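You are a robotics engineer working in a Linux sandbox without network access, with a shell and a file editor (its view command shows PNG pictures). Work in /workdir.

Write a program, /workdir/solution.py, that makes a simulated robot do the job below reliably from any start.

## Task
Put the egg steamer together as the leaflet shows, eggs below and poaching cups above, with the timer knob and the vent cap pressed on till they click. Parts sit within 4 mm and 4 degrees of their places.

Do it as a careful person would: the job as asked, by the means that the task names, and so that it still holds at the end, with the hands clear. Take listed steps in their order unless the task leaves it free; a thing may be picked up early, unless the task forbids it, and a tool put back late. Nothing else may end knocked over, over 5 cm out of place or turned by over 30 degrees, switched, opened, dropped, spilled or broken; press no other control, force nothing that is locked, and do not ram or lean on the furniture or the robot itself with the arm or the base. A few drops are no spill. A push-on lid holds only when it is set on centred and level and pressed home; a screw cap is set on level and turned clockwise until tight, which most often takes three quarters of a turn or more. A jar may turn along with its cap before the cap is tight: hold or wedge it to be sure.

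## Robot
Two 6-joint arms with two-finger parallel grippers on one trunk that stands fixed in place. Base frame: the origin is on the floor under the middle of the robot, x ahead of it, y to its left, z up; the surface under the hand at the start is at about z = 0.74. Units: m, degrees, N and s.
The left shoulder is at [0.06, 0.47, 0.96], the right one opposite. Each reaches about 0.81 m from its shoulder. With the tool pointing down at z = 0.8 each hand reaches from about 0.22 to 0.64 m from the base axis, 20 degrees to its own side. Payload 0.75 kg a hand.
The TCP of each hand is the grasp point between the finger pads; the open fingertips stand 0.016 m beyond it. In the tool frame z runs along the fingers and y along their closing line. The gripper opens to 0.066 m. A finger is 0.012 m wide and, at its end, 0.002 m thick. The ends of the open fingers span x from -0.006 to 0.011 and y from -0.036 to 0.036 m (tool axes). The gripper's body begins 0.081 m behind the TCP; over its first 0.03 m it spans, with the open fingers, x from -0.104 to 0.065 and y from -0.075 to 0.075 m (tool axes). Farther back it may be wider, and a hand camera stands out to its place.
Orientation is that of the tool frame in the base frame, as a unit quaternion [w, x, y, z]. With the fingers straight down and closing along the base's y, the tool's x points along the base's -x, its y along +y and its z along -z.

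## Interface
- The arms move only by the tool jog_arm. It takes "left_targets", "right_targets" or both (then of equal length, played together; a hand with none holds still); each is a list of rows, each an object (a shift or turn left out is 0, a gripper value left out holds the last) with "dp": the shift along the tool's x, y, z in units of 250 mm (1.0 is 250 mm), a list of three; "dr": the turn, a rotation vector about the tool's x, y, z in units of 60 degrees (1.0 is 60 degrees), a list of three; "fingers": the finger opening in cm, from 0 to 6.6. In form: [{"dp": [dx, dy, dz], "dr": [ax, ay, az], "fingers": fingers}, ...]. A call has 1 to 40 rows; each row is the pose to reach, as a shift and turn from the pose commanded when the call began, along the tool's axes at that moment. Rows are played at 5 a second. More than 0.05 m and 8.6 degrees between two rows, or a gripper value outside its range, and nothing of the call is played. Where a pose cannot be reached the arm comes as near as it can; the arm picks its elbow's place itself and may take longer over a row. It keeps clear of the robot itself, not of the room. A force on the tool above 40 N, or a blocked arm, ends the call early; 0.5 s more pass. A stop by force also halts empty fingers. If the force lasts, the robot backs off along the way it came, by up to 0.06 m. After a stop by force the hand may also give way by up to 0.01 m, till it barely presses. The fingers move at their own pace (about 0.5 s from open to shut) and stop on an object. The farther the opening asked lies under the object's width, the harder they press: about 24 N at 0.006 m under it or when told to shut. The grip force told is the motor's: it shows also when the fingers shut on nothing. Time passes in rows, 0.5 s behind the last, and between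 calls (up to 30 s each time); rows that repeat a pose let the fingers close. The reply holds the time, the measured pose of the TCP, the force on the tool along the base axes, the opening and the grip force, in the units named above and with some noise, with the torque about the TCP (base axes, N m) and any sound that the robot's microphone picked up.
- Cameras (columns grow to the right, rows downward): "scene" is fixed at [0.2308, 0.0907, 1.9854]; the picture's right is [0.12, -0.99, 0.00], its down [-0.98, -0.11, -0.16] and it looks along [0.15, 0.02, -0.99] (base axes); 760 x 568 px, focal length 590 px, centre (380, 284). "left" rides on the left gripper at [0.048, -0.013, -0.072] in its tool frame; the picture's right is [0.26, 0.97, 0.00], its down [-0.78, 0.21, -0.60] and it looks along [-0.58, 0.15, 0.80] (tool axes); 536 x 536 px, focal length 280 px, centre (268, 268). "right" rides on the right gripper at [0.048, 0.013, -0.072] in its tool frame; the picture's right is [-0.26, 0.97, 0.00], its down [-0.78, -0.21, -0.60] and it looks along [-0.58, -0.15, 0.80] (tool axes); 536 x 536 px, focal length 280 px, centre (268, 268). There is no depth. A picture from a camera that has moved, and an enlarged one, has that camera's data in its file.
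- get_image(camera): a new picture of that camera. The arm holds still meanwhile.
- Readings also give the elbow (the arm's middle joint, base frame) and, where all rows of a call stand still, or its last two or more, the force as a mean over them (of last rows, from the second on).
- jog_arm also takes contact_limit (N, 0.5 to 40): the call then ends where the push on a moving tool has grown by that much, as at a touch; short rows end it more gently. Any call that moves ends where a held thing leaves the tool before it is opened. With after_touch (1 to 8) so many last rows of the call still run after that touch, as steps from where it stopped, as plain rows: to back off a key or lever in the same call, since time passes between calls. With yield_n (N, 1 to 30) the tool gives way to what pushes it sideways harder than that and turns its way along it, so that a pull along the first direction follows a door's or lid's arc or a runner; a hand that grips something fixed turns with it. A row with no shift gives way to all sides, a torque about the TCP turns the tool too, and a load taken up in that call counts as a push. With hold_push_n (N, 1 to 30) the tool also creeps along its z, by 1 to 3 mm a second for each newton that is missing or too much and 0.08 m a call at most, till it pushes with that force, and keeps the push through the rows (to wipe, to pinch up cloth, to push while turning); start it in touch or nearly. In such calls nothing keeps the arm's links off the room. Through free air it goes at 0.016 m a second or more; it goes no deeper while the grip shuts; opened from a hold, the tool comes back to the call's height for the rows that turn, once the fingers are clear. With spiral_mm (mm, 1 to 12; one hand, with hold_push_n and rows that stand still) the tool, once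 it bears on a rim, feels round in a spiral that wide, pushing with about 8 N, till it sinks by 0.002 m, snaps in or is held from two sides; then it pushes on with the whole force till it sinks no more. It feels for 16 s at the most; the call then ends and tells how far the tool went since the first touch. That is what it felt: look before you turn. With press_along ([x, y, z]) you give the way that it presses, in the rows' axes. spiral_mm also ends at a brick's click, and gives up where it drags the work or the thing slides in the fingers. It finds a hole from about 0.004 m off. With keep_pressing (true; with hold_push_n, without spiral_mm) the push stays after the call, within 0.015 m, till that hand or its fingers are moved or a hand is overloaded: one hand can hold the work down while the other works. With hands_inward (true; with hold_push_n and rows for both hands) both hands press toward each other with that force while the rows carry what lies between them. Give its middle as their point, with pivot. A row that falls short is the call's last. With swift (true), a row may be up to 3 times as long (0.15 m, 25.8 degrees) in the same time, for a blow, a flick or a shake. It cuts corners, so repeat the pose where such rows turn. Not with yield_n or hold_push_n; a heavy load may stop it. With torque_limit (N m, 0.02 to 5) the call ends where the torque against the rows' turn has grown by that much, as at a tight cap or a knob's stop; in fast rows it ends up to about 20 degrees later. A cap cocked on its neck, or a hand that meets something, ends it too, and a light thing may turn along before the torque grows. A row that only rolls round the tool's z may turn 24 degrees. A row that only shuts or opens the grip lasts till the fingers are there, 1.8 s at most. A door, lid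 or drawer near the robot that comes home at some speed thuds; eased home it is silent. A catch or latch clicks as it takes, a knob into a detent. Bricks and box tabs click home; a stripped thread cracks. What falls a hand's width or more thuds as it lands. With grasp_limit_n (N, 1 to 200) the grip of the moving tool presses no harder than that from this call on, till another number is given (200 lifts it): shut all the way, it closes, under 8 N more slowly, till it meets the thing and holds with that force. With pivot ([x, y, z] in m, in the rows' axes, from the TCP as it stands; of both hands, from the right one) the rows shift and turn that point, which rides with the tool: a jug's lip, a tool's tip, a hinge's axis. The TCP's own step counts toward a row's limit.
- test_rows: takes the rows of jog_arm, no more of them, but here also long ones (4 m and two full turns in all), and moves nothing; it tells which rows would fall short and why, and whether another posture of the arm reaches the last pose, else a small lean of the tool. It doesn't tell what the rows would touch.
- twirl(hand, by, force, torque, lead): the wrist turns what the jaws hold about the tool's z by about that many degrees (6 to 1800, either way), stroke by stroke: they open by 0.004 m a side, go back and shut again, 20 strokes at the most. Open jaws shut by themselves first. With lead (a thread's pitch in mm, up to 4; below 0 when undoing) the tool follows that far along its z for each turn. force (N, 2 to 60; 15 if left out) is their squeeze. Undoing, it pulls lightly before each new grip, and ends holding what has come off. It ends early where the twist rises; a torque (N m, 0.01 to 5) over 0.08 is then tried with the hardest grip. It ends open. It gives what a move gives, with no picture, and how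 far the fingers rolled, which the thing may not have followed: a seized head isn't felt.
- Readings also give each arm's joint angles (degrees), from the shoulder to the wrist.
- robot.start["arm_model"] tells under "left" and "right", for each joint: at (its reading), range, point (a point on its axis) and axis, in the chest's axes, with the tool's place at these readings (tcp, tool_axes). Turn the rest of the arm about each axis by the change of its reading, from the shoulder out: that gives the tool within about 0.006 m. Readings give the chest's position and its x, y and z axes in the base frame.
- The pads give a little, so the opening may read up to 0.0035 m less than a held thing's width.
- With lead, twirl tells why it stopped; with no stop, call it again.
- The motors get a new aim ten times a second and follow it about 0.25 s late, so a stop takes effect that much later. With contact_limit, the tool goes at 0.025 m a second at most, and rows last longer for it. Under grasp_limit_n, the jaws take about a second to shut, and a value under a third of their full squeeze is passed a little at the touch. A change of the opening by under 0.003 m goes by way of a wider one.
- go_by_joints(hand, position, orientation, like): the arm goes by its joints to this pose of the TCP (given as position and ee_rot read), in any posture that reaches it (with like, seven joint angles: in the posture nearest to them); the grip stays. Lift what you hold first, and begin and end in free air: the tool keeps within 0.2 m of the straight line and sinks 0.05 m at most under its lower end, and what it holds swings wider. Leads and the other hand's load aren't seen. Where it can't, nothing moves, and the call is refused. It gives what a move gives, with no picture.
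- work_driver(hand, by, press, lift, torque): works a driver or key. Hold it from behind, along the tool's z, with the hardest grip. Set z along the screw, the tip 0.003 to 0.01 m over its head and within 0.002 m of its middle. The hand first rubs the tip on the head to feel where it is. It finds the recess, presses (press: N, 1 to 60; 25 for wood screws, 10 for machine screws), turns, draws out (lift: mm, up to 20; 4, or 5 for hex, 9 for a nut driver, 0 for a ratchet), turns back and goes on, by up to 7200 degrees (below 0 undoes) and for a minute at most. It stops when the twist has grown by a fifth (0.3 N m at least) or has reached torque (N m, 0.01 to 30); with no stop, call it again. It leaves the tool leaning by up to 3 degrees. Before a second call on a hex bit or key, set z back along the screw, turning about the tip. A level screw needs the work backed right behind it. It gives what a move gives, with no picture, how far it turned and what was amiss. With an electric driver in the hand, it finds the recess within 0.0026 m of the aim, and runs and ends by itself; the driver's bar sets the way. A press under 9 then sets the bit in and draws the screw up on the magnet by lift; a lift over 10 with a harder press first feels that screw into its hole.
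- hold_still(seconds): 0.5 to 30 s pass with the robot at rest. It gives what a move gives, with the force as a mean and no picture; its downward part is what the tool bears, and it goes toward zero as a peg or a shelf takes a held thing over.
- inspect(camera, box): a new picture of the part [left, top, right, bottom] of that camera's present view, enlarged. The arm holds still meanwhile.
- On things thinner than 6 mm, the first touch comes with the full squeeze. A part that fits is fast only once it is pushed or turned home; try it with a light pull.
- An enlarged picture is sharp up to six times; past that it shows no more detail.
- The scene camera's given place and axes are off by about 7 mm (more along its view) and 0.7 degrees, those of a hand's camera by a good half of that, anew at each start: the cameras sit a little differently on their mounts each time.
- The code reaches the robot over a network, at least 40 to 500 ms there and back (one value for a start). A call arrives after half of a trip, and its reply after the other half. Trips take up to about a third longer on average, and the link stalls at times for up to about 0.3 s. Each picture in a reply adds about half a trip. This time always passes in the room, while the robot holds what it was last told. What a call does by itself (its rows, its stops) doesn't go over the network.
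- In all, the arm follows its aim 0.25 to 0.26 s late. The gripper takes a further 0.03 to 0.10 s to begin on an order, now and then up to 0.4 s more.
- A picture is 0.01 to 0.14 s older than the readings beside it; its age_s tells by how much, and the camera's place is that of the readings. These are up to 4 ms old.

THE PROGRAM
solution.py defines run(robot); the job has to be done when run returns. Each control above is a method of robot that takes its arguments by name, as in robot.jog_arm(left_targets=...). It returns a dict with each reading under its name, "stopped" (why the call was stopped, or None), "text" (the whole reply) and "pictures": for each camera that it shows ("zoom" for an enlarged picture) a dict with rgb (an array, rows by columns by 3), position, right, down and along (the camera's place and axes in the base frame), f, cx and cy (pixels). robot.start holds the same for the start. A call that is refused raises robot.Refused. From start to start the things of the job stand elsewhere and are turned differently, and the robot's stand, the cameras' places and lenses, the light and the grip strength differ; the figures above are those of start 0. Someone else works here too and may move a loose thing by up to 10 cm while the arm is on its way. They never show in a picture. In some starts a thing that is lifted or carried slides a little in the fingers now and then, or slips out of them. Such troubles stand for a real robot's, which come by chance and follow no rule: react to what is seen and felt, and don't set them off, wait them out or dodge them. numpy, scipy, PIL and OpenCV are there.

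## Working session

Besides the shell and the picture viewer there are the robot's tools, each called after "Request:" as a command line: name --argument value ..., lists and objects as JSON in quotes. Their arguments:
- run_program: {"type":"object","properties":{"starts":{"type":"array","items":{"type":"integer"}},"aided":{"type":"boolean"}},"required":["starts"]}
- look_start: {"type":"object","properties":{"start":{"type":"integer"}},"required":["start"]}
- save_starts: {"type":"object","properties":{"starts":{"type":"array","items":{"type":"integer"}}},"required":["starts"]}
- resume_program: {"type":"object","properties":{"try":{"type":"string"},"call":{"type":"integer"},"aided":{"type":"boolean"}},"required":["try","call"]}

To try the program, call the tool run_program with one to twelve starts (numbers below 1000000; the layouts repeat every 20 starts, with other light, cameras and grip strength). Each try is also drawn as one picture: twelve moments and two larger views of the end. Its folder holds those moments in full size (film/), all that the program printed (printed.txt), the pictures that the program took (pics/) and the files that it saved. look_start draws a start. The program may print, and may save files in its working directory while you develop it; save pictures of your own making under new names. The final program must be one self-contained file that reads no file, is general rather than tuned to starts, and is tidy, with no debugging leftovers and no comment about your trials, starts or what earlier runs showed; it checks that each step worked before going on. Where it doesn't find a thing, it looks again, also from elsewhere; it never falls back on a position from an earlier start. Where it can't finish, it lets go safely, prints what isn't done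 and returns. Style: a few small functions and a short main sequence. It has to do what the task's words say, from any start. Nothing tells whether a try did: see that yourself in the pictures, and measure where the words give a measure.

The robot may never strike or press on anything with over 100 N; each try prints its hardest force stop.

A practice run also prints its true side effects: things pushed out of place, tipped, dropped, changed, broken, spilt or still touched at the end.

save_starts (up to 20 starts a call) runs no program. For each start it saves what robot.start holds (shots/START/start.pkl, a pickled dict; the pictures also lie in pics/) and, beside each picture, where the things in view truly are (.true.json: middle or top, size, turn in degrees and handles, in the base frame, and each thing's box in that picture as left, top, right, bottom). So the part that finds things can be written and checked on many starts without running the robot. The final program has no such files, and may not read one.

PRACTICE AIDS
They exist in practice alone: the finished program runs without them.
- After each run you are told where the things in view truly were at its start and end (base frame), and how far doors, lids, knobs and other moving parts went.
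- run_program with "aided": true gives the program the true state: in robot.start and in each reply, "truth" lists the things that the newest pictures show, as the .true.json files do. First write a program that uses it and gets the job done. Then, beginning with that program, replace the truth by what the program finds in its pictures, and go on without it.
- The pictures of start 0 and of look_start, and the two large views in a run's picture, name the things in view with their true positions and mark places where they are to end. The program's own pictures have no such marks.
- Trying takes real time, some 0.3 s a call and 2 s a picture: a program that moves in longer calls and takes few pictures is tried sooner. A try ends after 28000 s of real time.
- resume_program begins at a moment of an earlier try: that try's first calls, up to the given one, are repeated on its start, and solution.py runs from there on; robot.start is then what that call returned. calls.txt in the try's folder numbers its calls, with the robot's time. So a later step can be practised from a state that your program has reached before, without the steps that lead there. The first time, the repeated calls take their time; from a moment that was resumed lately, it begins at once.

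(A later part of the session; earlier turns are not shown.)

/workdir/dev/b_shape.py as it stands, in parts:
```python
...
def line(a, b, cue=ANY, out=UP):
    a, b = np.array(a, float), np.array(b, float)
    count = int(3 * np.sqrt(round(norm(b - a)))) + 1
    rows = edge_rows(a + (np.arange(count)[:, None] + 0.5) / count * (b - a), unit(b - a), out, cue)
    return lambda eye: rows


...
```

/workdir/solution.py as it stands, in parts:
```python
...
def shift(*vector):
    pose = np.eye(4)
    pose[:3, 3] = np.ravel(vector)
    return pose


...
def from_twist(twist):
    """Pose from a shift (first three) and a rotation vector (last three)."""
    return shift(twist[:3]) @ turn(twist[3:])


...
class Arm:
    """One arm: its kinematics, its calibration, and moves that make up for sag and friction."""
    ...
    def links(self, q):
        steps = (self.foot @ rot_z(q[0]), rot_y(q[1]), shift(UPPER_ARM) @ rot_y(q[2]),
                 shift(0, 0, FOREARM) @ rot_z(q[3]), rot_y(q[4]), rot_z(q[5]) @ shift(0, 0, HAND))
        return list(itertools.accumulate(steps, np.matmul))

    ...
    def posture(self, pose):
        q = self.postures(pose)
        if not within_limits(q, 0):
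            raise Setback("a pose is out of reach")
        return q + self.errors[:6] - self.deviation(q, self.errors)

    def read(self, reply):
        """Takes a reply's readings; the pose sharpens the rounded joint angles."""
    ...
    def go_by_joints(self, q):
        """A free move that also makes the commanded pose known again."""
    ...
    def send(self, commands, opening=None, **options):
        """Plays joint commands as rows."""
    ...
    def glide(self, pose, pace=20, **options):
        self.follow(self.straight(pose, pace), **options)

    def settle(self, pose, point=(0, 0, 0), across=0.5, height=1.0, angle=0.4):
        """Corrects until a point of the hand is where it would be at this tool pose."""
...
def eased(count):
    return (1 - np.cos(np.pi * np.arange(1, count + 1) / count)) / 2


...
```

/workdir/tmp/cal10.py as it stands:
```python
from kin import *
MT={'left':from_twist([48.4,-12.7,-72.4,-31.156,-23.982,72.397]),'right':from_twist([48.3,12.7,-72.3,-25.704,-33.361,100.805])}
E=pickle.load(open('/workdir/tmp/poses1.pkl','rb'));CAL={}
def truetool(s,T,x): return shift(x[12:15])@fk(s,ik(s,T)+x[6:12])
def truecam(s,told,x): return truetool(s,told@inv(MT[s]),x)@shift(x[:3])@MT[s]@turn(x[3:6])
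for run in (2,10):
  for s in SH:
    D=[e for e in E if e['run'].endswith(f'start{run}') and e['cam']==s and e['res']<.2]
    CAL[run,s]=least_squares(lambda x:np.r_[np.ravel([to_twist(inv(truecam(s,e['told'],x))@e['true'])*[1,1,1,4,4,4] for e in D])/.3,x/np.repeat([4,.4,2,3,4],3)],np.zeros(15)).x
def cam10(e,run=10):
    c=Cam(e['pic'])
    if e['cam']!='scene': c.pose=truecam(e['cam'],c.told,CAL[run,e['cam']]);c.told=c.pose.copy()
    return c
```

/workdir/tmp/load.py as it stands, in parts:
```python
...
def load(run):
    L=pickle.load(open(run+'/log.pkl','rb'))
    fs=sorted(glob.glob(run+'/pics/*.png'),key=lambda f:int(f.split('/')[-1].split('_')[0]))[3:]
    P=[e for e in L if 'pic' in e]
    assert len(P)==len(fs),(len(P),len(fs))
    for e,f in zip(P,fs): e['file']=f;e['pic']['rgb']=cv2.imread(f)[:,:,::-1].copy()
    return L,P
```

View /workdir/runs/006_start10/film.png

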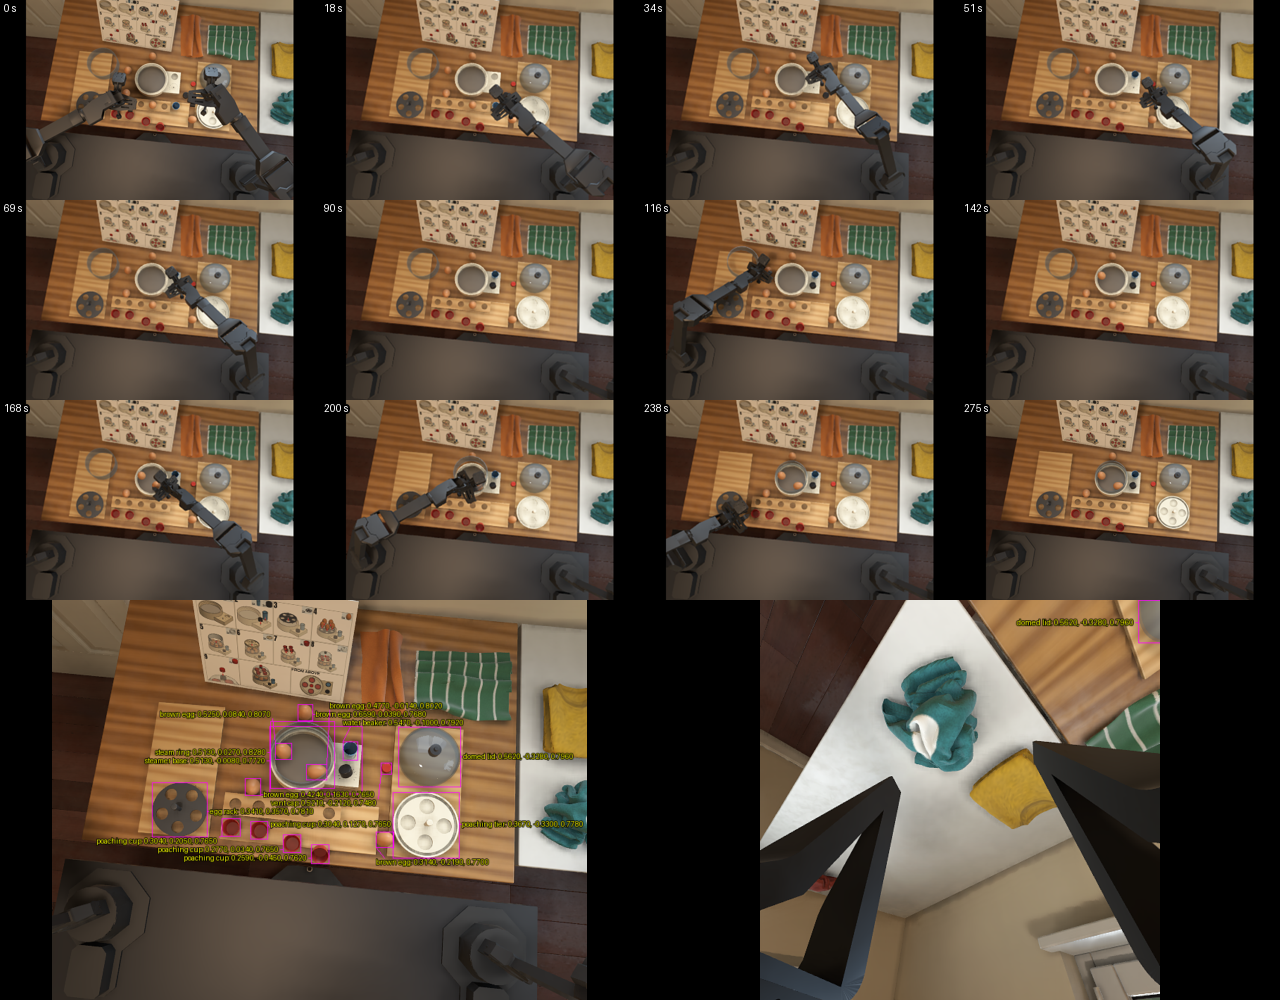

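```bash
cd /workdir && cat tmp/load.py tmp/mont.py && ls runs/006_start10 && ls runs/006_start10/pics | head -70 && head -c 3000 runs/006_start10/calls.txt
```

```text
import pickle,glob,cv2,numpy as np
def load(run):
    L=pickle.load(open(run+'/log.pkl','rb'))
    fs=sorted(glob.glob(run+'/pics/*.png'),key=lambda f:int(f.split('/')[-1].split('_')[0]))[3:]
    P=[e for e in L if 'pic' in e]
    assert len(P)==len(fs),(len(P),len(fs))
    for e,f in zip(P,fs): e['file']=f;e['pic']['rgb']=cv2.imread(f)[:,:,::-1].copy()
    return L,P
import sys,cv2,numpy as np
def mont(ims,out,cols=2,w=None,labels=None):
    ims=[cv2.imread(f) if isinstance(f,str) else f for f in ims]
    if w: ims=[cv2.resize(i,(w,int(i.shape[0]*w/i.shape[1])),interpolation=cv2.INTER_AREA if w<i.shape[1] else cv2.INTER_CUBIC) for i in ims]
    H=max(i.shape[0] for i in ims);W=max(i.shape[1] for i in ims)
    rows=(len(ims)+cols-1)//cols
    M=np.zeros((H*rows,W*cols,3),np.uint8)
    for k,i in enumerate(ims):
        i=i.copy()
        if labels: cv2.putText(i,str(labels[k]),(3,14),0,0.5,(0,255,255),1)
        M[k//cols*H:k//cols*H+i.shape[0],k%cols*W:k%cols*W+i.shape[1]]=i
    cv2.imwrite(out,M)
if __name__=='__main__':
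    fs=sys.argv[4:]
    mont(fs,sys.argv[1],int(sys.argv[2]),int(sys.argv[3]) or None,[f.split('/')[-1][:-4] for f in fs])
calls.txt
film
film.png
log.pkl
out.txt
pics
printed.txt
solution.py
000_left.json
000_left.png
000_right.json
000_right.png
000_scene.json
000_scene.png
010_zoom.json
010_zoom.png
018_zoom.json
018_zoom.png
019_right.json
019_right.png
033_zoom.json
033_zoom.png
039_zoom.json
039_zoom.png
048_zoom.json
048_zoom.png
049_right.json
049_right.png
073_zoom.json
073_zoom.png
084_zoom.json
084_zoom.png
099_zoom.json
099_zoom.png
100_left.json
100_left.png
114_zoom.json
114_zoom.png
121_zoom.json
121_zoom.png
130_zoom.json
130_zoom.png
131_right.json
131_right.png
144_zoom.json
144_zoom.png
151_zoom.json
151_zoom.png
159_left.json
159_left.png
160_left.json
160_left.png
170_zoom.json
170_zoom.png
186_right.json
186_right.png
1 0.8 s go_by_joints
2 1.7 s go_by_joints
3 7.3 s jog_arm
4 12.3 s jog_arm
5 17.8 s jog_arm
6 20.0 s jog_arm
7 20.1 s inspect
8 22.4 s jog_arm
9 23.6 s jog_arm
10 25.8 s jog_arm
11 28.9 s jog_arm
12 30.5 s jog_arm
13 30.6 s inspect
14 30.9 s get_image
15 32.3 s jog_arm
16 33.1 s jog_arm
17 34.0 s jog_arm
18 34.8 s jog_arm
19 35.6 s jog_arm
20 36.5 s jog_arm
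21 37.4 s jog_arm
22 38.2 s jog_arm
23 40.2 s jog_arm
24 41.5 s jog_arm
25 43.9 s jog_arm
26 44.0 s inspect
27 46.0 s jog_arm
28 48.8 s jog_arm
29 51.1 s jog_arm
30 51.2 s inspect
31 53.1 s jog_arm
32 54.0 s jog_arm
33 54.8 s jog_arm
34 56.0 s jog_arm
35 58.4 s jog_arm
36 60.3 s jog_arm
37 61.9 s jog_arm
38 62.0 s inspect
39 62.3 s get_image
40 63.7 s jog_arm
41 64.6 s jog_arm
42 65.5 s jog_arm
43 66.3 s jog_arm
44 67.2 s jog_arm
45 68.0 s jog_arm
46 68.9 s jog_arm
47 69.7 s jog_arm
48 71.8 s jog_arm
49 72.6 s jog_arm
50 73.4 s jog_arm
51 74.2 s jog_arm
52 75.0 s jog_arm
53 75.9 s jog_arm
54 76.7 s jog_arm
55 77.5 s jog_arm
56 78.5 s jog_arm
57 80.6 s jog_arm
58 83.0 s jog_arm
59 83.1 s inspect
60 85.1 s jog_arm
61 90.1 s jog_arm
62 94.4 s jog_arm
63 95.4 s jog_arm
64 97.6 s jog_arm
65 103.2 s jog_arm
66 105.5 s jog_arm
67 105.8 s inspect
68 108.0 s jog_arm
69 108.8 s jog_arm
70 109.6 s jog_arm
71 110.5 s jog_arm
72 111.3 s jog_arm
73 112.1 s jog_arm
74 113.0 s jog_arm
75 113.9 s jog_arm
76 116.1 s jog_arm
77 118.7 s jog_arm
78 120.1 s jog_arm
79 121.6 s jog_arm
80 121.7 s inspect
81 122.0 s get_image
82 123.2 s jog_arm
83 124.0 s jog_arm
84 124.9 s jog_arm
85 125.7 s jog_arm
86 126.5 s jog_arm
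87 127.4 s jog_arm
88 128.2 s jog_arm
89 129.0 s jog_arm
90 131.0 s jog_arm
91 132.3 s jog_arm
92 134.7 s jog_arm
93 134.8 s inspect
94 136.8 s jog_arm
95 142.4 s jog_arm
96 148.5 s jog_arm
97 150.7 s jog_arm
98 150.8 s inspect
99 152.8 s jog_arm
100 153.7 s jog_arm
101 154.5 s jog_arm
102 156.3 s jog_arm
103 158.7 s jog_arm
104 160.2 s jog_arm
105 161.8 s jog_arm
106 161.9 s inspect
107 162.1 s get_image
108 163.6 s jog_arm
109 164.4 s jog_arm
110 165.3 s jog_arm
111 166.1 s jog_arm
112 166.9 s jog_arm
113 167.8 s jog_arm
114 168.6 s jog_arm
115 169.5 s jog_arm
116 171.3 s jog_arm
117 172.5 s jog_arm
118 175.0 s jog_arm
119 175.1 s inspect
120 177.1 s jog_arm
121 183.3 s jog_arm
122 187.6 s jog_arm
123 189.9 s jog_arm
124 190.0 s inspect
125 192.5 s jog_arm
126 193.4 s jog_arm
127 194.6 s jog_arm
128 197.2 s jog_arm
129 199.9 s jog_arm
130 201.5 s jog_arm
131 201.6 s get_image
132 201.9 s get_image
133 203.3 s jog_arm
134 204.4 s jog_arm
135 205.2 s jog_arm
136 206.0 s jog_arm
137 206.9 s jog_arm
138 209.0 s jog_arm
139 210.2 s jog_arm
140 212.6 s jog_arm
141 212.7 s inspect
142 214.7 s jog_arm
143 221.0 s jog_arm
144 225.0 s jog_arm
145 226.2 s jog_arm
146 228.4 s jog_arm
147 232.5 s jog_arm
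148 237.8 s jog_arm
149 239.2 s jog_arm
150 241.4 s jog_arm
151 246.8 s jog_arm
152 250.3 s jog_arm
153 252.5 s jog_arm
154 252.6 s get_image
155 254.8 s jog_arm
156 255.6 s jog_arm
157 257.3 s jog_arm
158 260.9 s
```

```bash
cd /workdir && rm -f tmp/a.png && P=runs/006_start10/pics && python3 tmp/mont.py tmp/a.png 4 400 $P/018_zoom.png $P/033_zoom.png $P/039_zoom.png $P/048_zoom.png $P/049_right.png $P/073_zoom.png $P/099_zoom.png $P/100_left.png $P/130_zoom.png $P/159_left.png $P/170_zoom.png $P/186_right.png
```

```text
(no output)
```

View /workdir/tmp/a.png

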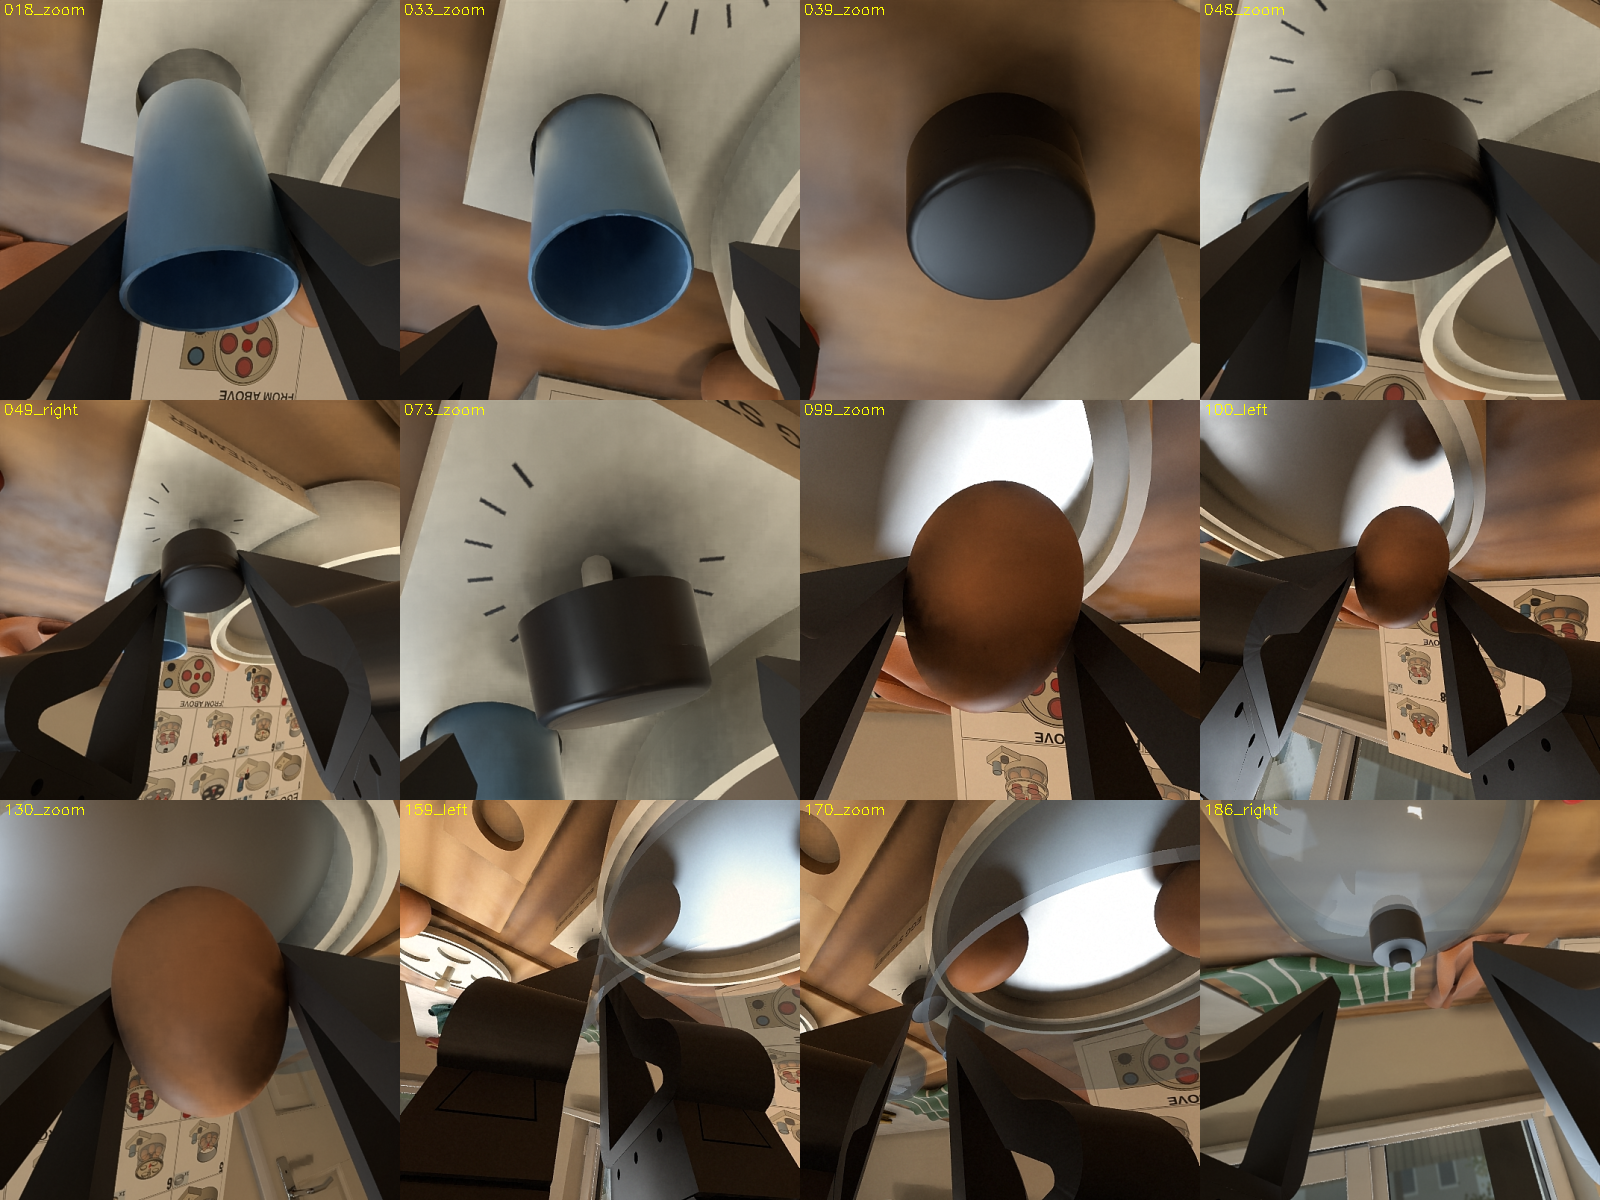

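```bash
cd /workdir && cat dev/x3.py && sed -n 1,56p dev/x_lib.py && cat tmp/an3.py
```

```text
def run(robot):
    x=X(robot);out=[]
    def sync(h,q):
        p,R=fk(h,q);a=Rot.from_matrix(R).as_quat();t=x.r['time']
        x.r=robot.go_by_joints(hand=h,position=p.tolist(),orientation=[a[3],*a[:3]]);x.cmd[h]=(p,R);print(x.r['time']-t,x.r['stopped'],x.r['text'][:60])
    def both(Q):
        k={}
        for h in SH:
            p0,R0=x.cmd[h];rows=[]
            for q in Q:
                p,R=fk(h,q);rows.append(dict(dp=(R0.T@(p-p0)/.25).tolist(),dr=(np.degrees(logR(R0.T@R))/60).tolist()))
            k[h+'_targets']=rows;x.cmd[h]=(p,R)
        x.r=robot.jog_arm(**k);out.append((Q[-1],{a:b for a,b in x.r.items() if a not in('pictures','truth')}))
    for q0 in ([0,5,110,5,62,10],[0,35,62,20,70,60],[0,56,32,-10,50,150]):
        q0=np.array(q0,float)
        for h in SH: sync(h,q0)
        for d in [0,-2,-3,-3.1,-3.2,-3.3,-3.5,-4,-5,-5,-4,-3,-2,-1.9,-1.8,-1.7,-1.5,-1,0,0]:
            both([q0+d*np.array([1,1,-1,1,1,1])])
    for i in range(3):
        c=robot.get_image(camera='left')['pictures']['left'];r=robot.hold_still(seconds=1);print(c['position'],r['left_position'],r['left_joint angles'])
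    pickle.dump(out,open('out.pkl','wb'))
import pickle, time
import numpy as np
from scipy.spatial.transform import Rotation as Rot
def rv(v): return Rot.from_rotvec(v).as_matrix()
def Rz(d): return rv([0,0,np.radians(d)])
def Ry(d): return rv([0,np.radians(d),0])
def Rx(d): return rv([np.radians(d),0,0])
def logR(R): return Rot.from_matrix(R).as_rotvec()
SH={'left':np.array([.06,.47,.96]),'right':np.array([.06,-.47,.96])}
def fk(side,q):
    A=Rz(q[0]);e=SH[side]+A@Ry(q[1])@[.06,0,.3];B=A@Ry(q[1]+q[2]);w=e+B@[0,0,.3]
    R=B@Rz(q[3])@Ry(q[4])@Rz(q[5]);return w+R[:,2]*.1997,R
def ik(side,p,R):
    w=p-R[:,2]*.1997-SH[side];q0=np.arctan2(w[1],w[0]);r=np.hypot(w[0],w[1]);d=np.hypot(r,w[2]);a=np.hypot(.06,.3);b=.3
    if d>a+b: return None
    e=np.arccos((d*d-a*a-b*b)/(2*a*b));u=np.arctan2(r,w[2])-np.arctan2(b*np.sin(e),a+b*np.cos(e));o=np.arctan(.2)
    q=np.degrees([q0,u-o,e+o]);M=(Rz(q[0])@Ry(q[1]+q[2])).T@R
    return np.r_[q,np.degrees([np.arctan2(M[1,2],M[0,2]),np.arccos(M[2,2]),np.arctan2(M[2,1],-M[2,0])])]
def pose(r,s):
    w,x,y,z=r[s+'_ee_rot'];return np.array(r[s+'_position']),Rot.from_quat([x,y,z,w]).as_matrix()
def tool(az,tilt,roll): return Rz(az)@Ry(180-tilt)@Rz(roll)
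class X:
    def __init__(s,robot):
        s.robot=robot;s.r=robot.start;s.cmd={h:pose(s.r,h) for h in SH};s.log=[];s.n=0
        s.add('start',s.r)
    def add(s,tag,r,**k):
        s.log.append(dict(tag=tag,cmd=dict(s.cmd),r={a:b for a,b in r.items() if a!='pictures'},**k))
    def rows(s,h,poses,f=None,tag='move',**k):
        for i in range(0,len(poses),40):
            p0,R0=s.cmd[h];rows=[]
            for p,R in poses[i:i+40]:
                d=dict(dp=(R0.T@(p-p0)/.25).tolist(),dr=(np.degrees(logR(R0.T@R))/60).tolist())
                if f is not None: d['fingers']=f
                rows.append(d)
            s.r=s.robot.jog_arm(**{h+'_targets':rows},**k);s.cmd[h]=(p,R);s.add(tag,s.r,h=h)
            if s.r['stopped']: print('STOP',s.r['stopped']);break
    def line(s,h,p,R,f=None,step=.04,hold=0,**k):
        p0,R0=s.cmd[h];p=np.array(p,float);w=logR(R0.T@R)
        n=int(max(np.linalg.norm(p-p0)/step,np.degrees(np.linalg.norm(w))/8))+1
        s.rows(h,[(p0+(p-p0)*t,R0@rv(w*t)) for t in np.r_[np.arange(1,n+1)/n,[1]*hold]],f,**k)
    def joint(s,h,p,R,f=None,hold=0,**k):
        q0=ik(h,*s.cmd[h]);q1=ik(h,np.array(p,float),R)
        if q1 is None or abs(q1[5])>173 or q1[4]>124 or abs(q1[3])>173 or q1[1]>69: print('unreachable',p,q1);return False
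        n=1
        while True:
            P=[fk(h,q0+(q1-q0)*t) for t in np.linspace(0,1,n+1)]
            if all(np.linalg.norm(a[0]-b[0])<.045 and np.linalg.norm(logR(a[1].T@b[1]))<.145 for a,b in zip(P,P[1:])): break
            n+=1
        s.rows(h,P[1:]+P[-1:]*hold,f,**k);return True
    def pic(s,cam,box=None,tag='pic'):
        r=s.robot.get_image(camera=cam) if box is None else s.robot.inspect(camera=cam,box=[float(b) for b in box])
        s.n+=1;(name,p),=r['pictures'].items()
        s.add(tag,s.r,cam=cam,file=f'{s.n:03d}_{name}',pic={a:b for a,b in p.items() if a!='rgb'},truth=r.get('truth'));return p
    def save(s): pickle.dump(s.log,open('log.pkl','wb'))
def proj(c,P):
    d=np.asarray(P)-c['position'];z=d@c['along'];return np.stack([c['cx']+c['f']*(d@c['right'])/z,c['cy']+c['f']*(d@c['down'])/z],-1)
from cal10 import *
def qq(r,s):
    q=np.delete(r[s+'_joint angles'],2)*([-1,1,1,-1,1,-1] if s=='left' else 1);T=pose(r,s)
    return least_squares(lambda x:np.r_[(x-q)/.03,to_twist(inv(fk(s,x))@T)/[.1,.1,.1,.04,.04,.04]],q).x
for run in (2,10):
  for s in SH:
    D=[e for e in E if e['run'].endswith(f'start{run}') and e['cam']==s and e['res']<.2]
    for e in D: e['alt']=fk(s,qq(e['r'],s))@MT[s]
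    d=np.array([to_twist(inv(e['alt']@inv(MT[s]))@e['told']@inv(MT[s])) for e in D]);dw=np.array([(e['told']-e['alt'])[:3,3] for e in D])
    print(run,s,'tool',d.mean(0),d.std(0),'world',dw.mean(0),dw.std(0))
    for k in ('told','alt'):
        r=least_squares(lambda x:np.r_[np.ravel([to_twist(inv(truecam(s,e[k],x))@e['true'])*[1,1,1,4,4,4] for e in D])/.3,x/np.repeat([4,.4,2,3,4],3)],np.zeros(15))
        print('   ',k,(r.fun[:-15].reshape(-1,6).std(0)*.3/[1,1,1,4,4,4]), np.std([apply(truecam(s,e[k],r.x)@inv(e['true']),e['T'][:3,3]+[0,0,50])-e['T'][:3,3] for e in D],0))
```

```bash
cd /workdir && cat > dev/x5.py <<'EOF'
import pickle,time
def run(robot):
    a=Arm(robot,'right');L=[]
    def rec(tag): L.append(dict(tag=tag,cmd=a.command.copy(),q=a.joints.copy(),p=np.array(a.reply['right_position'])*1000,t=a.reply['time'],rot=a.reply['right_ee_rot'],F=a.reply['right_contact_force']))
    a.go_by_joints(a.joints)
    q0=np.array([-10,40,48,10,70,20.])
    a.follow([a.joints+(q0-a.joints)*t for t in eased(20)]);rec('arrive')
    for i in range(6): a.send([a.command]);rec('still')
    for j in range(6):
        for s in ((1,-1) if j in(1,2) else (1,)):
            e=np.eye(6)[j]*s
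            a.send([a.command+2.5*e]*2);rec(f'big{j}{s:+d}')
            for i in range(12): a.send([a.command+.04*e]);rec(f'st{j}{s:+d}')
    pickle.dump(L,open('log.pkl','wb'))
    rng=np.random.default_rng(0);old=a.follow
    def follow(path,**k): old(path,**k);rec('follow');L[-1].update(goal=path[-1],way=a.way)
    a.follow=follow
    P=a.links(q0)[-1]
    for i in range(5):
        G=shift(rng.normal(size=3)*2)@P
        a.glide(shift(0,0,14)@P,8);a.glide(G,8);L[-1]['tag']='glide';a.settle(G)
    pickle.dump(L,open('log.pkl','wb'))
EOF
cat dev/[a-e]_*.py dev/x5.py > solution.py
```

```text
(no output)
```

Request:
run_program --starts '[10,2]' --aided true

```text
start 10: the program ran to its end; ended at 129 s after 143 calls; force stops 0; side effects: none; picture: runs/007_start10/film.png
truly, at the start (base frame, m): steamer base middle [0.513, -0.008, 0.772], turned -90.0 degrees; egg rack middle [0.341, 0.357, 0.781], turned 20.0 degrees; brown egg middle [0.56, 0.17, 0.768], turned -156.0 degrees; brown egg middle [0.425, 0.162, 0.765], turned -40.0 degrees; brown egg middle [0.659, 0.039, 0.768], turned 174.0 degrees; brown egg middle [0.372, 0.007, 0.781], turned -90.0 degrees; brown egg middle [0.314, -0.219, 0.77], turned 16.0 degrees; steam ring middle [0.58, 0.311, 0.78], turned 6.0 degrees; poaching tier middle [0.367, -0.33, 0.778], turned -90.0 degrees; poaching cup middle [0.304, 0.205, 0.765], turned -90.0 degrees; poaching cup middle [0.304, 0.127, 0.765], turned -90.0 degrees; poaching cup middle [0.278, 0.034, 0.765], turned 112.0 degrees; poaching cup middle [0.261, -0.046, 0.762], turned -61.0 degrees; domed lid middle [0.563, -0.33, 0.796], turned -90.0 degrees; water beaker middle [0.376, -0.12, 0.78], turned 175.0 degrees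; vent cap middle [0.521, -0.212, 0.748], turned 7.0 degrees
truly, at the end (base frame, m): steamer base middle [0.513, -0.008, 0.772], turned -90.0 degrees; egg rack middle [0.341, 0.357, 0.781], turned 20.0 degrees; brown egg middle [0.56, 0.17, 0.768], turned -156.0 degrees; brown egg middle [0.425, 0.162, 0.765], turned -40.0 degrees; brown egg middle [0.659, 0.039, 0.768], turned 174.0 degrees; brown egg middle [0.372, 0.007, 0.781], turned -90.0 degrees; brown egg middle [0.314, -0.219, 0.77], turned 16.0 degrees; steam ring middle [0.58, 0.311, 0.78], turned 6.0 degrees; poaching tier middle [0.367, -0.33, 0.778], turned -90.0 degrees; poaching cup middle [0.304, 0.205, 0.765], turned -90.0 degrees; poaching cup middle [0.304, 0.127, 0.765], turned -90.0 degrees; poaching cup middle [0.278, 0.034, 0.765], turned 112.0 degrees; poaching cup middle [0.261, -0.046, 0.762], turned -61.0 degrees; domed lid middle [0.563, -0.33, 0.796], turned -90.0 degrees; water beaker middle [0.376, -0.12, 0.78], turned 175.0 degrees; vent cap middle [0.521, -0.212, 0.748], turned 7.0 degrees

start 2: the program ran to its end; ended at 128 s after 149 calls; force stops 0; side effects: none; picture: runs/007_start2/film.png
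truly, at the start (base frame, m): steamer base middle [0.53, -0.005, 0.772], turned -90.0 degrees; egg rack middle [0.338, 0.428, 0.781], turned -23.0 degrees; brown egg middle [0.424, 0.187, 0.766], turned 116.0 degrees; brown egg middle [0.298, -0.029, 0.778], turned 157.0 degrees; brown egg middle [0.327, -0.185, 0.778], turned -169.0 degrees; brown egg middle [0.433, 0.283, 0.778], turned 170.0 degrees; brown egg middle [0.405, -0.235, 0.76], turned -180.0 degrees; steam ring middle [0.557, 0.458, 0.78], turned -99.0 degrees; poaching tier middle [0.356, -0.361, 0.778], turned -90.0 degrees; poaching cup middle [0.611, 0.305, 0.765], turned -39.0 degrees; poaching cup middle [0.328, 0.253, 0.765], turned -142.0 degrees; poaching cup middle [0.304, 0.049, 0.765], turned -90.0 degrees; poaching cup middle [0.552, 0.179, 0.755], turned -25.0 degrees; domed lid middle [0.558, -0.407, 0.796], turned 96.0 degrees; water beaker middle [0.273, -0.113, 0.78], turned 35.0 degrees; vent cap middle [0.578, -0.172, 0.748], turned -162.0 degrees
truly, at the end (base frame, m): steamer base middle [0.53, -0.005, 0.772], turned -90.0 degrees; egg rack middle [0.338, 0.428, 0.781], turned -23.0 degrees; brown egg middle [0.424, 0.187, 0.766], turned 116.0 degrees; brown egg middle [0.298, -0.029, 0.778], turned 157.0 degrees; brown egg middle [0.327, -0.185, 0.778], turned -169.0 degrees; brown egg middle [0.433, 0.283, 0.778], turned 170.0 degrees; brown egg middle [0.405, -0.235, 0.76], turned -180.0 degrees; steam ring middle [0.557, 0.458, 0.78], turned -99.0 degrees; poaching tier middle [0.356, -0.361, 0.778], turned -90.0 degrees; poaching cup middle [0.611, 0.305, 0.765], turned -39.0 degrees; poaching cup middle [0.328, 0.253, 0.765], turned -142.0 degrees; poaching cup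 middle [0.304, 0.049, 0.765], turned -90.0 degrees; poaching cup middle [0.552, 0.179, 0.755], turned -25.0 degrees; domed lid middle [0.558, -0.407, 0.796], turned 96.0 degrees; water beaker middle [0.273, -0.113, 0.78], turned 35.0 degrees; vent cap middle [0.578, -0.172, 0.748], turned -162.0 degrees
```

```bash
cd /workdir && python3 - <<'EOF'
import pickle,numpy as np
np.set_printoptions(precision=2,suppress=True,linewidth=200)
L=pickle.load(open('runs/007_start10/log.pkl','rb'))
for a,b in zip(L,L[1:]):
    if b['tag'] in('still',) or b['tag'][-3:] in('0+1','1+1','1-1','2+1','4+1'): print(b['tag'],np.int32(np.round(100*(b['q']-a['q']))),b['p']-a['p'],b['q']-b['cmd'] if b['tag'][0]=='b' else '')
EOF
```

```text
still [-1  3 -5  0 -1  0] [ 0.2 -0.1  0.1] 
still [ 0  3 -7 -1  0  0] [ 0.1 -0.1  0.1] 
still [ 0  0 -1  0 -1  0] [0.1 0.  0. ] 
still [-1 -1  2  0 -6  0] [ 0.  -0.1  0.1] 
still [-1  3 -7  0  2  0] [ 0.1 -0.1  0.1] 
still [ 2 -1 -1  0  0  1] [0.1 0.2 0.2] 
big0+1 [213  21 -20  31  19   1] [ 2.6 23.8 -1. ] [-0.13  0.88  0.66  0.09  0.36  0.16]
st0+1 [ 0  0 -1  0 -1  0] [0.1 0.  0. ] 
st0+1 [ 0 -1  0  0  0  0] [0.  0.  0.1] 
st0+1 [ 1  0 -1 -1 -3 -4] [0.1 0.  0. ] 
st0+1 [ 1  3 -6  0  3  0] [0.  0.1 0. ] 
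st0+1 [ 0  0 -1  0 -1  0] [0.1 0.  0. ] 
st0+1 [2 0 0 0 0 1] [0.  0.3 0. ] 
st0+1 [ 3 -1  0 -1  0  1] [0.  0.2 0.1] 
st0+1 [ 3  3 -3  1  0  1] [0.1 0.4 0. ] 
st0+1 [ 7  2 -2 -8 -2 -1] [ 0.3  0.4 -0.1] 
st0+1 [  2  -2   2  -1 -28  -1] [0.6 0.  0.4] 
st0+1 [15  1  1  0  2 -3] [ 0.1  1.6 -0.1] 
st0+1 [ 1  0 -1  0 -1  0] [0.1 0.1 0. ] 
big1+1 [  6 234  -5 -10  12   0] [  0.4   0.3 -25.1] [-0.2   0.78  0.49 -0.12  0.17  0.12]
st1+1 [ 0  4 -6  0  2  0] [ 0.1  0.  -0.1] 
st1+1 [-1  0  0  1  0 -7] [0. 0. 0.] 
st1+1 [ 1  0  3  0 -6  0] [ 0.   0.1 -0.1] 
st1+1 [ -2  -4   7  -3 -12   3] [ 0.2 -0.3  0.2] 
st1+1 [1 1 0 0 0 0] [ 0.   0.1 -0.1] 
st1+1 [ 0  5 -1  0 -8  0] [ 0.2  0.  -0.3] 
st1+1 [ 1  3  0  3 -1 -3] [ 0.1  0.1 -0.3] 
st1+1 [ 0  9  0 17 12 -2] [-0.3  0.6 -0.9] 
st1+1 [1 1 1 0 0 0] [ 0.   0.1 -0.2] 
st1+1 [ 1 10  2  1  1  4] [-0.2  0.2 -1.2] 
st1+1 [ 0  3  1  0 -1  0] [ 0.   0.  -0.5] 
st1+1 [ 0  3 -3  0  0  0] [ 0.   0.  -0.1] 
big1-1 [  8 -57 -21 -43  30   7] [-0.2 -0.5  6.9] [-0.1   2.57  0.32 -0.34  0.32  0.14]
st1-1 [  0  -5 -20   0  23   1] [-0.2  0.1  1.6] 
st1-1 [ 0 -6 -7 -1  1  0] [0.2 0.  1. ] 
st1-1 [ 0 -5  2  0  0  0] [0.  0.  0.3] 
st1-1 [ 0 -1 -2  4 -4  1] [0.2 0.1 0.3] 
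st1-1 [ 0 -2 -3  0  7  0] [-0.1  0.   0.3] 
st1-1 [ 3 -3  1 -1  2  1] [-0.2  0.2  0.3] 
st1-1 [  3 -39  21  -3 -48   8] [0.9 0.  3.4] 
st1-1 [  2 -14  13  -1 -30   0] [0.6 0.1 1. ] 
st1-1 [ 1 -3  6  0 -3  0] [0.  0.1 0. ] 
st1-1 [ 0 -1  0  0  1  0] [-0.1  0.   0.1] 
st1-1 [ 1 -1  0  0  1  0] [-0.1  0.1  0.1] 
st1-1 [-3 -4  0  4 27  0] [-0.7 -0.1  0. ] 
big2+1 [  2 -17 250  24 -26 -20] [ -7.3   1.8 -13.8] [-0.03  2.06  0.44 -0.07 -0.16  0.06]
st2+1 [0 0 0 0 0 0] [0. 0. 0.] 
st2+1 [ 0 -1  0  0  1  0] [-0.1  0.   0.1] 
st2+1 [  2  -3   0 -18  46  -3] [-1.4 -0.1 -0.4] 
st2+1 [-1 -1  0  1  0  4] [0.  0.  0.2] 
st2+1 [ 0 -1  0  0  1  0] [0.  0.  0.2] 
st2+1 [ 0 -1  0  0 -2  0] [0.  0.  0.1] 
st2+1 [ 0  0  1  4 -7  0] [0.2 0.  0. ] 
st2+1 [  1  -3  16  -4 -23  -1] [ 0.3 -0.1 -0.5] 
st2+1 [ 1  0  0 -1  0  7] [0. 0. 0.] 
st2+1 [ 0 -4  5  0 -6  0] [0.  0.  0.1] 
st2+1 [  0  -3   7   1 -13   4] [0.2 0.1 0. ] 
st2+1 [0 0 1 0 1 0] [-0.1  0.   0. ] 
big4+1 [  2   0  -3  27 266  -3] [-8.3  2.8 -2.8] [ 0.03  1.66  0.42 -0.21  0.19  0.15]
st4+1 [ 0 -1  0  0  0  0] [0.  0.  0.1] 
st4+1 [ 0 -1  0  0  0  0] [0.  0.  0.1] 
st4+1 [ -1   0   0   4 -18   0] [ 0.6 -0.2  0.3] 
st4+1 [-1 -3  4  0  0  0] [-0.1 -0.1  0. ] 
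st4+1 [0 0 0 0 0 0] [0. 0. 0.] 
st4+1 [0 0 0 0 0 0] [0. 0. 0.] 
st4+1 [ 0 -3  7  0 -2  0] [-0.1  0.   0. ] 
st4+1 [ 0 -1  0  0  0  0] [0.  0.  0.1] 
st4+1 [  1   1   2  38  34 -29] [-0.9  1.6 -0.2] 
st4+1 [ -1   1  -9 -21   8   1] [-0.2 -0.7  0.1] 
st4+1 [ 0 -1 -1  0  0  0] [0.1 0.  0.2] 
st4+1 [-1 -1 -1  0  0  0] [ 0.  -0.1  0.2] 
```

```bash
cd /workdir && python3 - <<'EOF'
import pickle,numpy as np
np.set_printoptions(precision=2,suppress=True,linewidth=200)
for r in (10,2):
  L=pickle.load(open(f'runs/007_start{r}/log.pkl','rb'))
  for t in ('still','st0+1','st5+1'):
    print(t,[b['F'] for b in L if b['tag']==t])
for a,b in zip(L,L[1:]):
    if b['tag'] in('follow','glide'): print(b['tag'][0],np.int32(np.round(100*(b['goal']-a['q']))),np.int32(np.round(100*(b['q']-b['goal']))))
EOF
```

```text
still [[-8.2, 1.2, -2.2], [-8.6, 2.3, -1.9], [-7.6, 1.7, -1.8], [-7.7, 1.3, -0.7], [-7.3, 1.8, -2.4], [-6.6, 1.8, -1.1]]
st0+1 [[-10.1, 1.5, -1.9], [-4.9, 0.4, -0.4], [-4.6, 0.9, -0.4], [-3.4, 0.0, -0.7], [-2.2, 1.2, -1.1], [-1.4, 0.3, -0.1], [-1.9, -0.5, -0.3], [-2.3, -1.0, -0.4], [-2.9, -0.1, -0.1], [0.0, 0.1, 0.7], [-2.4, -0.1, 0.5], [-3.1, 0.5, -0.2]]
st5+1 [[-4.6, 1.1, -2.2], [-4.1, 0.9, -1.2], [-4.3, 0.8, -2.0], [-6.5, 0.9, -2.5], [-6.9, 0.8, -2.1], [-6.0, 1.8, -1.6], [-6.2, 0.3, -1.7], [-3.5, 0.1, -1.1], [-3.1, 0.5, -1.5], [0.0, 0.4, 0.1], [-0.3, -0.1, -0.7], [-1.1, 0.2, -0.3]]
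still [[-4.5, 1.0, -0.4], [-4.4, 2.1, -0.9], [-4.5, 1.4, -0.4], [-3.4, 1.1, -1.4], [-3.8, 0.2, -1.8], [-3.6, 0.7, -0.3]]
st0+1 [[2.7, -0.3, 2.0], [-4.2, 0.8, -1.3], [-5.0, -0.2, -0.6], [-3.9, 0.4, -0.4], [-4.5, 0.6, -1.0], [-5.2, -0.2, -1.5], [-5.4, 1.4, -1.4], [-4.7, -0.6, 0.1], [-5.1, 0.4, -1.3], [-5.9, 0.7, -1.3], [-6.3, 1.1, 0.2], [-5.7, 1.1, -1.6]]
st5+1 [[3.9, 0.1, 1.0], [4.4, 0.6, 2.1], [6.5, 0.2, 0.7], [5.2, -0.4, 1.5], [4.6, -0.6, 1.6], [4.3, -1.1, 1.2], [1.1, -0.2, 0.5], [1.3, 0.2, 0.0], [1.1, 0.8, -0.3], [1.2, 0.4, -0.5], [1.1, -0.3, -0.4], [0.6, -0.2, 0.1]]
f [-269  -52 -230 -338   -5 -168] [ 11  11 -50   9  -4   9]
g [ -13  -27  324    7 -248  -58] [ 13 -22  13  -1 -17   0]
f [-13  15   0   0   5   0] [  3 -12  13  -9   0  -2]
f [  -1   35 -299   -5  264   51] [  1  -1  38 -17  -3  21]
g [ -11  -13  241   36 -256  -81] [-12  24 -82  14  66  -4]
f [  7   0  34   0 -22   0] [  3   2  46 -20 -12   3]
f [  0 -25   0  13 -30   0] [  3  17 -10 -10   9  -2]
f [  0 -13   0   0   0   0] [  0 -40  30  -2 -48   0]
f [ 0 26  0  4 20  0] [  1  31 -20   9  43  -1]
f [  0 -22   0 -14 -24   0] [  0  22 -31   3   4   2]
f [  0 -19  26  -5   0   0] [  0  13 -34 -21  38  -3]
f [  0   0   7  18 -14  13] [ -2   0  22  -4 -39 -11]
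f [  11   -3 -267   -6  268   62] [  2  -9 -23 -14 -26   3]
g [  23   51  242   19 -235  -25] [ -5  30 -80 -17  59  11]
f [  0 -18  54  29 -34 -17] [  1  15 -38  -6  19 -13]
f [  0 -18  44   5 -25  12] [  1  17 -44  -5  25 -11]
f [  0 -16  40   0 -22  14] [ -2  -6  32  -3 -27  25]
f [  0  -9   0  13   0 -31] [  2  -4 -18   3  32   0]
f [  0  13   0  -8 -19   0] [  0 -14  30  -1 -62  -2]
f [ 0  0  0  0 35  0] [ -1   1 -19  -2  56   1]
f [  0   8   0   8 -38   0] [ 2 -2  4  6 -5  0]
f [ -21  -40 -225  -27  267   33] [  9  10 -40  21 -12   2]
g [ -27 -107  482    7 -324  -83] [-16  -5  36  40 -10 -31]
f [ 15   0 -25 -35   0  26] [ -6  -9 -55  -6  40  -8]
f [  0  20  34  23 -19   0] [  1  31 -40  -5  32   2]
f [  0 -27  33   0 -26   0] [ -1  26 -24  10  26  -1]
f [  0 -27  25  -6 -27   0] [  1  26 -29   6  45   0]
f [  0 -25  27  -9 -43   0] [ 1 -5 -9  8 20  1]
f [  24   93 -415  -54  297   92] [ -1   7 -26  -2  33   2]
g [ -12 -172  638   34 -470  -98] [ -6 -12  24   5 -31 -22]
f [ 0  0  0 13  9  8] [ -1  -5  51  -3 -27 -11]
f [  0   0 -38   8  15   0] [  2  -5 -57 -10  61  -1]
f [ 0 32  0  0 -7 18] [ -2 -26  33   2 -81  -7]
f [ 0 10  0  6 50  0] [ -1  15   6 -18   3   3]
f [  0   0 -35  20  25   0] [  1   2  36 -17 -33  -3]
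f [  0 -20   0  15   0   0] [ -1 -26   3  29  -5   2]
f [  0  24   0 -25   0   0] [  1 -12  23  19   5  -1]
```

```bash
cd /workdir && rm -f tmp/a.png && python3 - <<'EOF'
import pickle,numpy as np,cv2
Ls=[pickle.load(open(f'runs/007_start{r}/log.pkl','rb')) for r in (10,2)]
im=np.full((1000,1500,3),255,np.uint8)
for j in range(6):
  for L,c in zip(Ls,((255,0,0),(0,0,255))):
    D=[e for e in L if e['tag'] not in('follow','glide')]
    y=np.array([e['q'][j]-e['cmd'][j] for e in D]);y-=y.mean()
    P=np.c_[20+13*np.arange(len(D)),85+165*j-y*(60 if j==1 else 120)].astype(np.int32)
    cv2.polylines(im,[P],False,c)
    for p in P: cv2.circle(im,tuple(map(int,p)),2,c,-1)
for i,e in enumerate(D):
    if e['tag'][0]=='b': cv2.line(im,(20+13*i,0),(20+13*i,1000),(0,160,0));cv2.putText(im,e['tag'],(22+13*i,12),0,.5,0)
cv2.imwrite('tmp/a.png',im)
EOF
```

```text
(no output)
```

View /workdir/tmp/a.png

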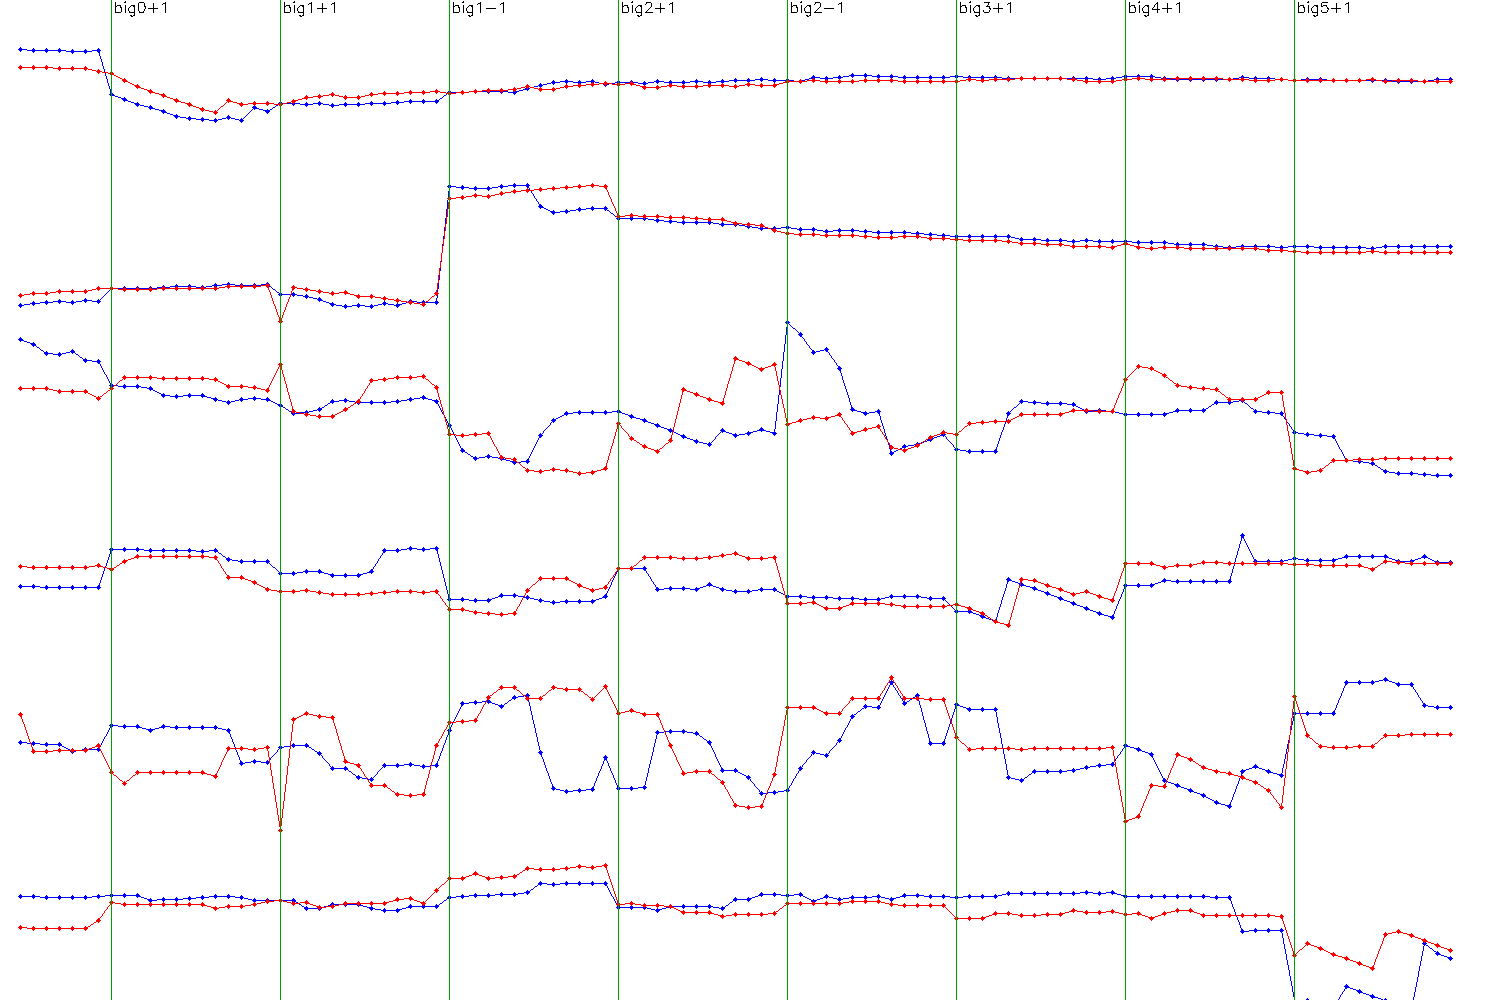

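```bash
cd /workdir
cat > dev/x6.py <<'EOF'
import pickle,time
def run(robot):
    a=Arm(robot,'right');L=[]
    def rec(tag): L.append(dict(tag=tag,cmd=a.command.copy(),q=a.joints.copy(),foot=a.foot,r={k:v for k,v in a.reply.items() if k not in('pictures','truth')}))
    a.go_by_joints(a.joints)
    q0=np.array([-10,15,75,10,70,20.])
    a.follow([a.joints+(q0-a.joints)*t for t in eased(20)]);a.go_by_joints(q0);rec('arrive')
    rng=np.random.default_rng(0);P=a.links(q0)[-1]
    for i in range(130):
        a.send([a.posture(P@from_twist(rng.uniform(-1,1,6)*[3,3,3,1,1,1]))]*4);rec('jog')
    for i in range(40):
        try: a.go_by_joints(a.posture(P@from_twist(rng.uniform(-1,1,6)*[3,3,3,1,1,1])))
        except robot.Refused as e: print(e);break
        rec('go0');a.read(robot.hold_still(seconds=.6));rec('go')
    pickle.dump(L,open('log.pkl','wb'))
EOF
cat dev/[a-e]_*.py dev/x6.py > solution.py
```

```text
(no output)
```

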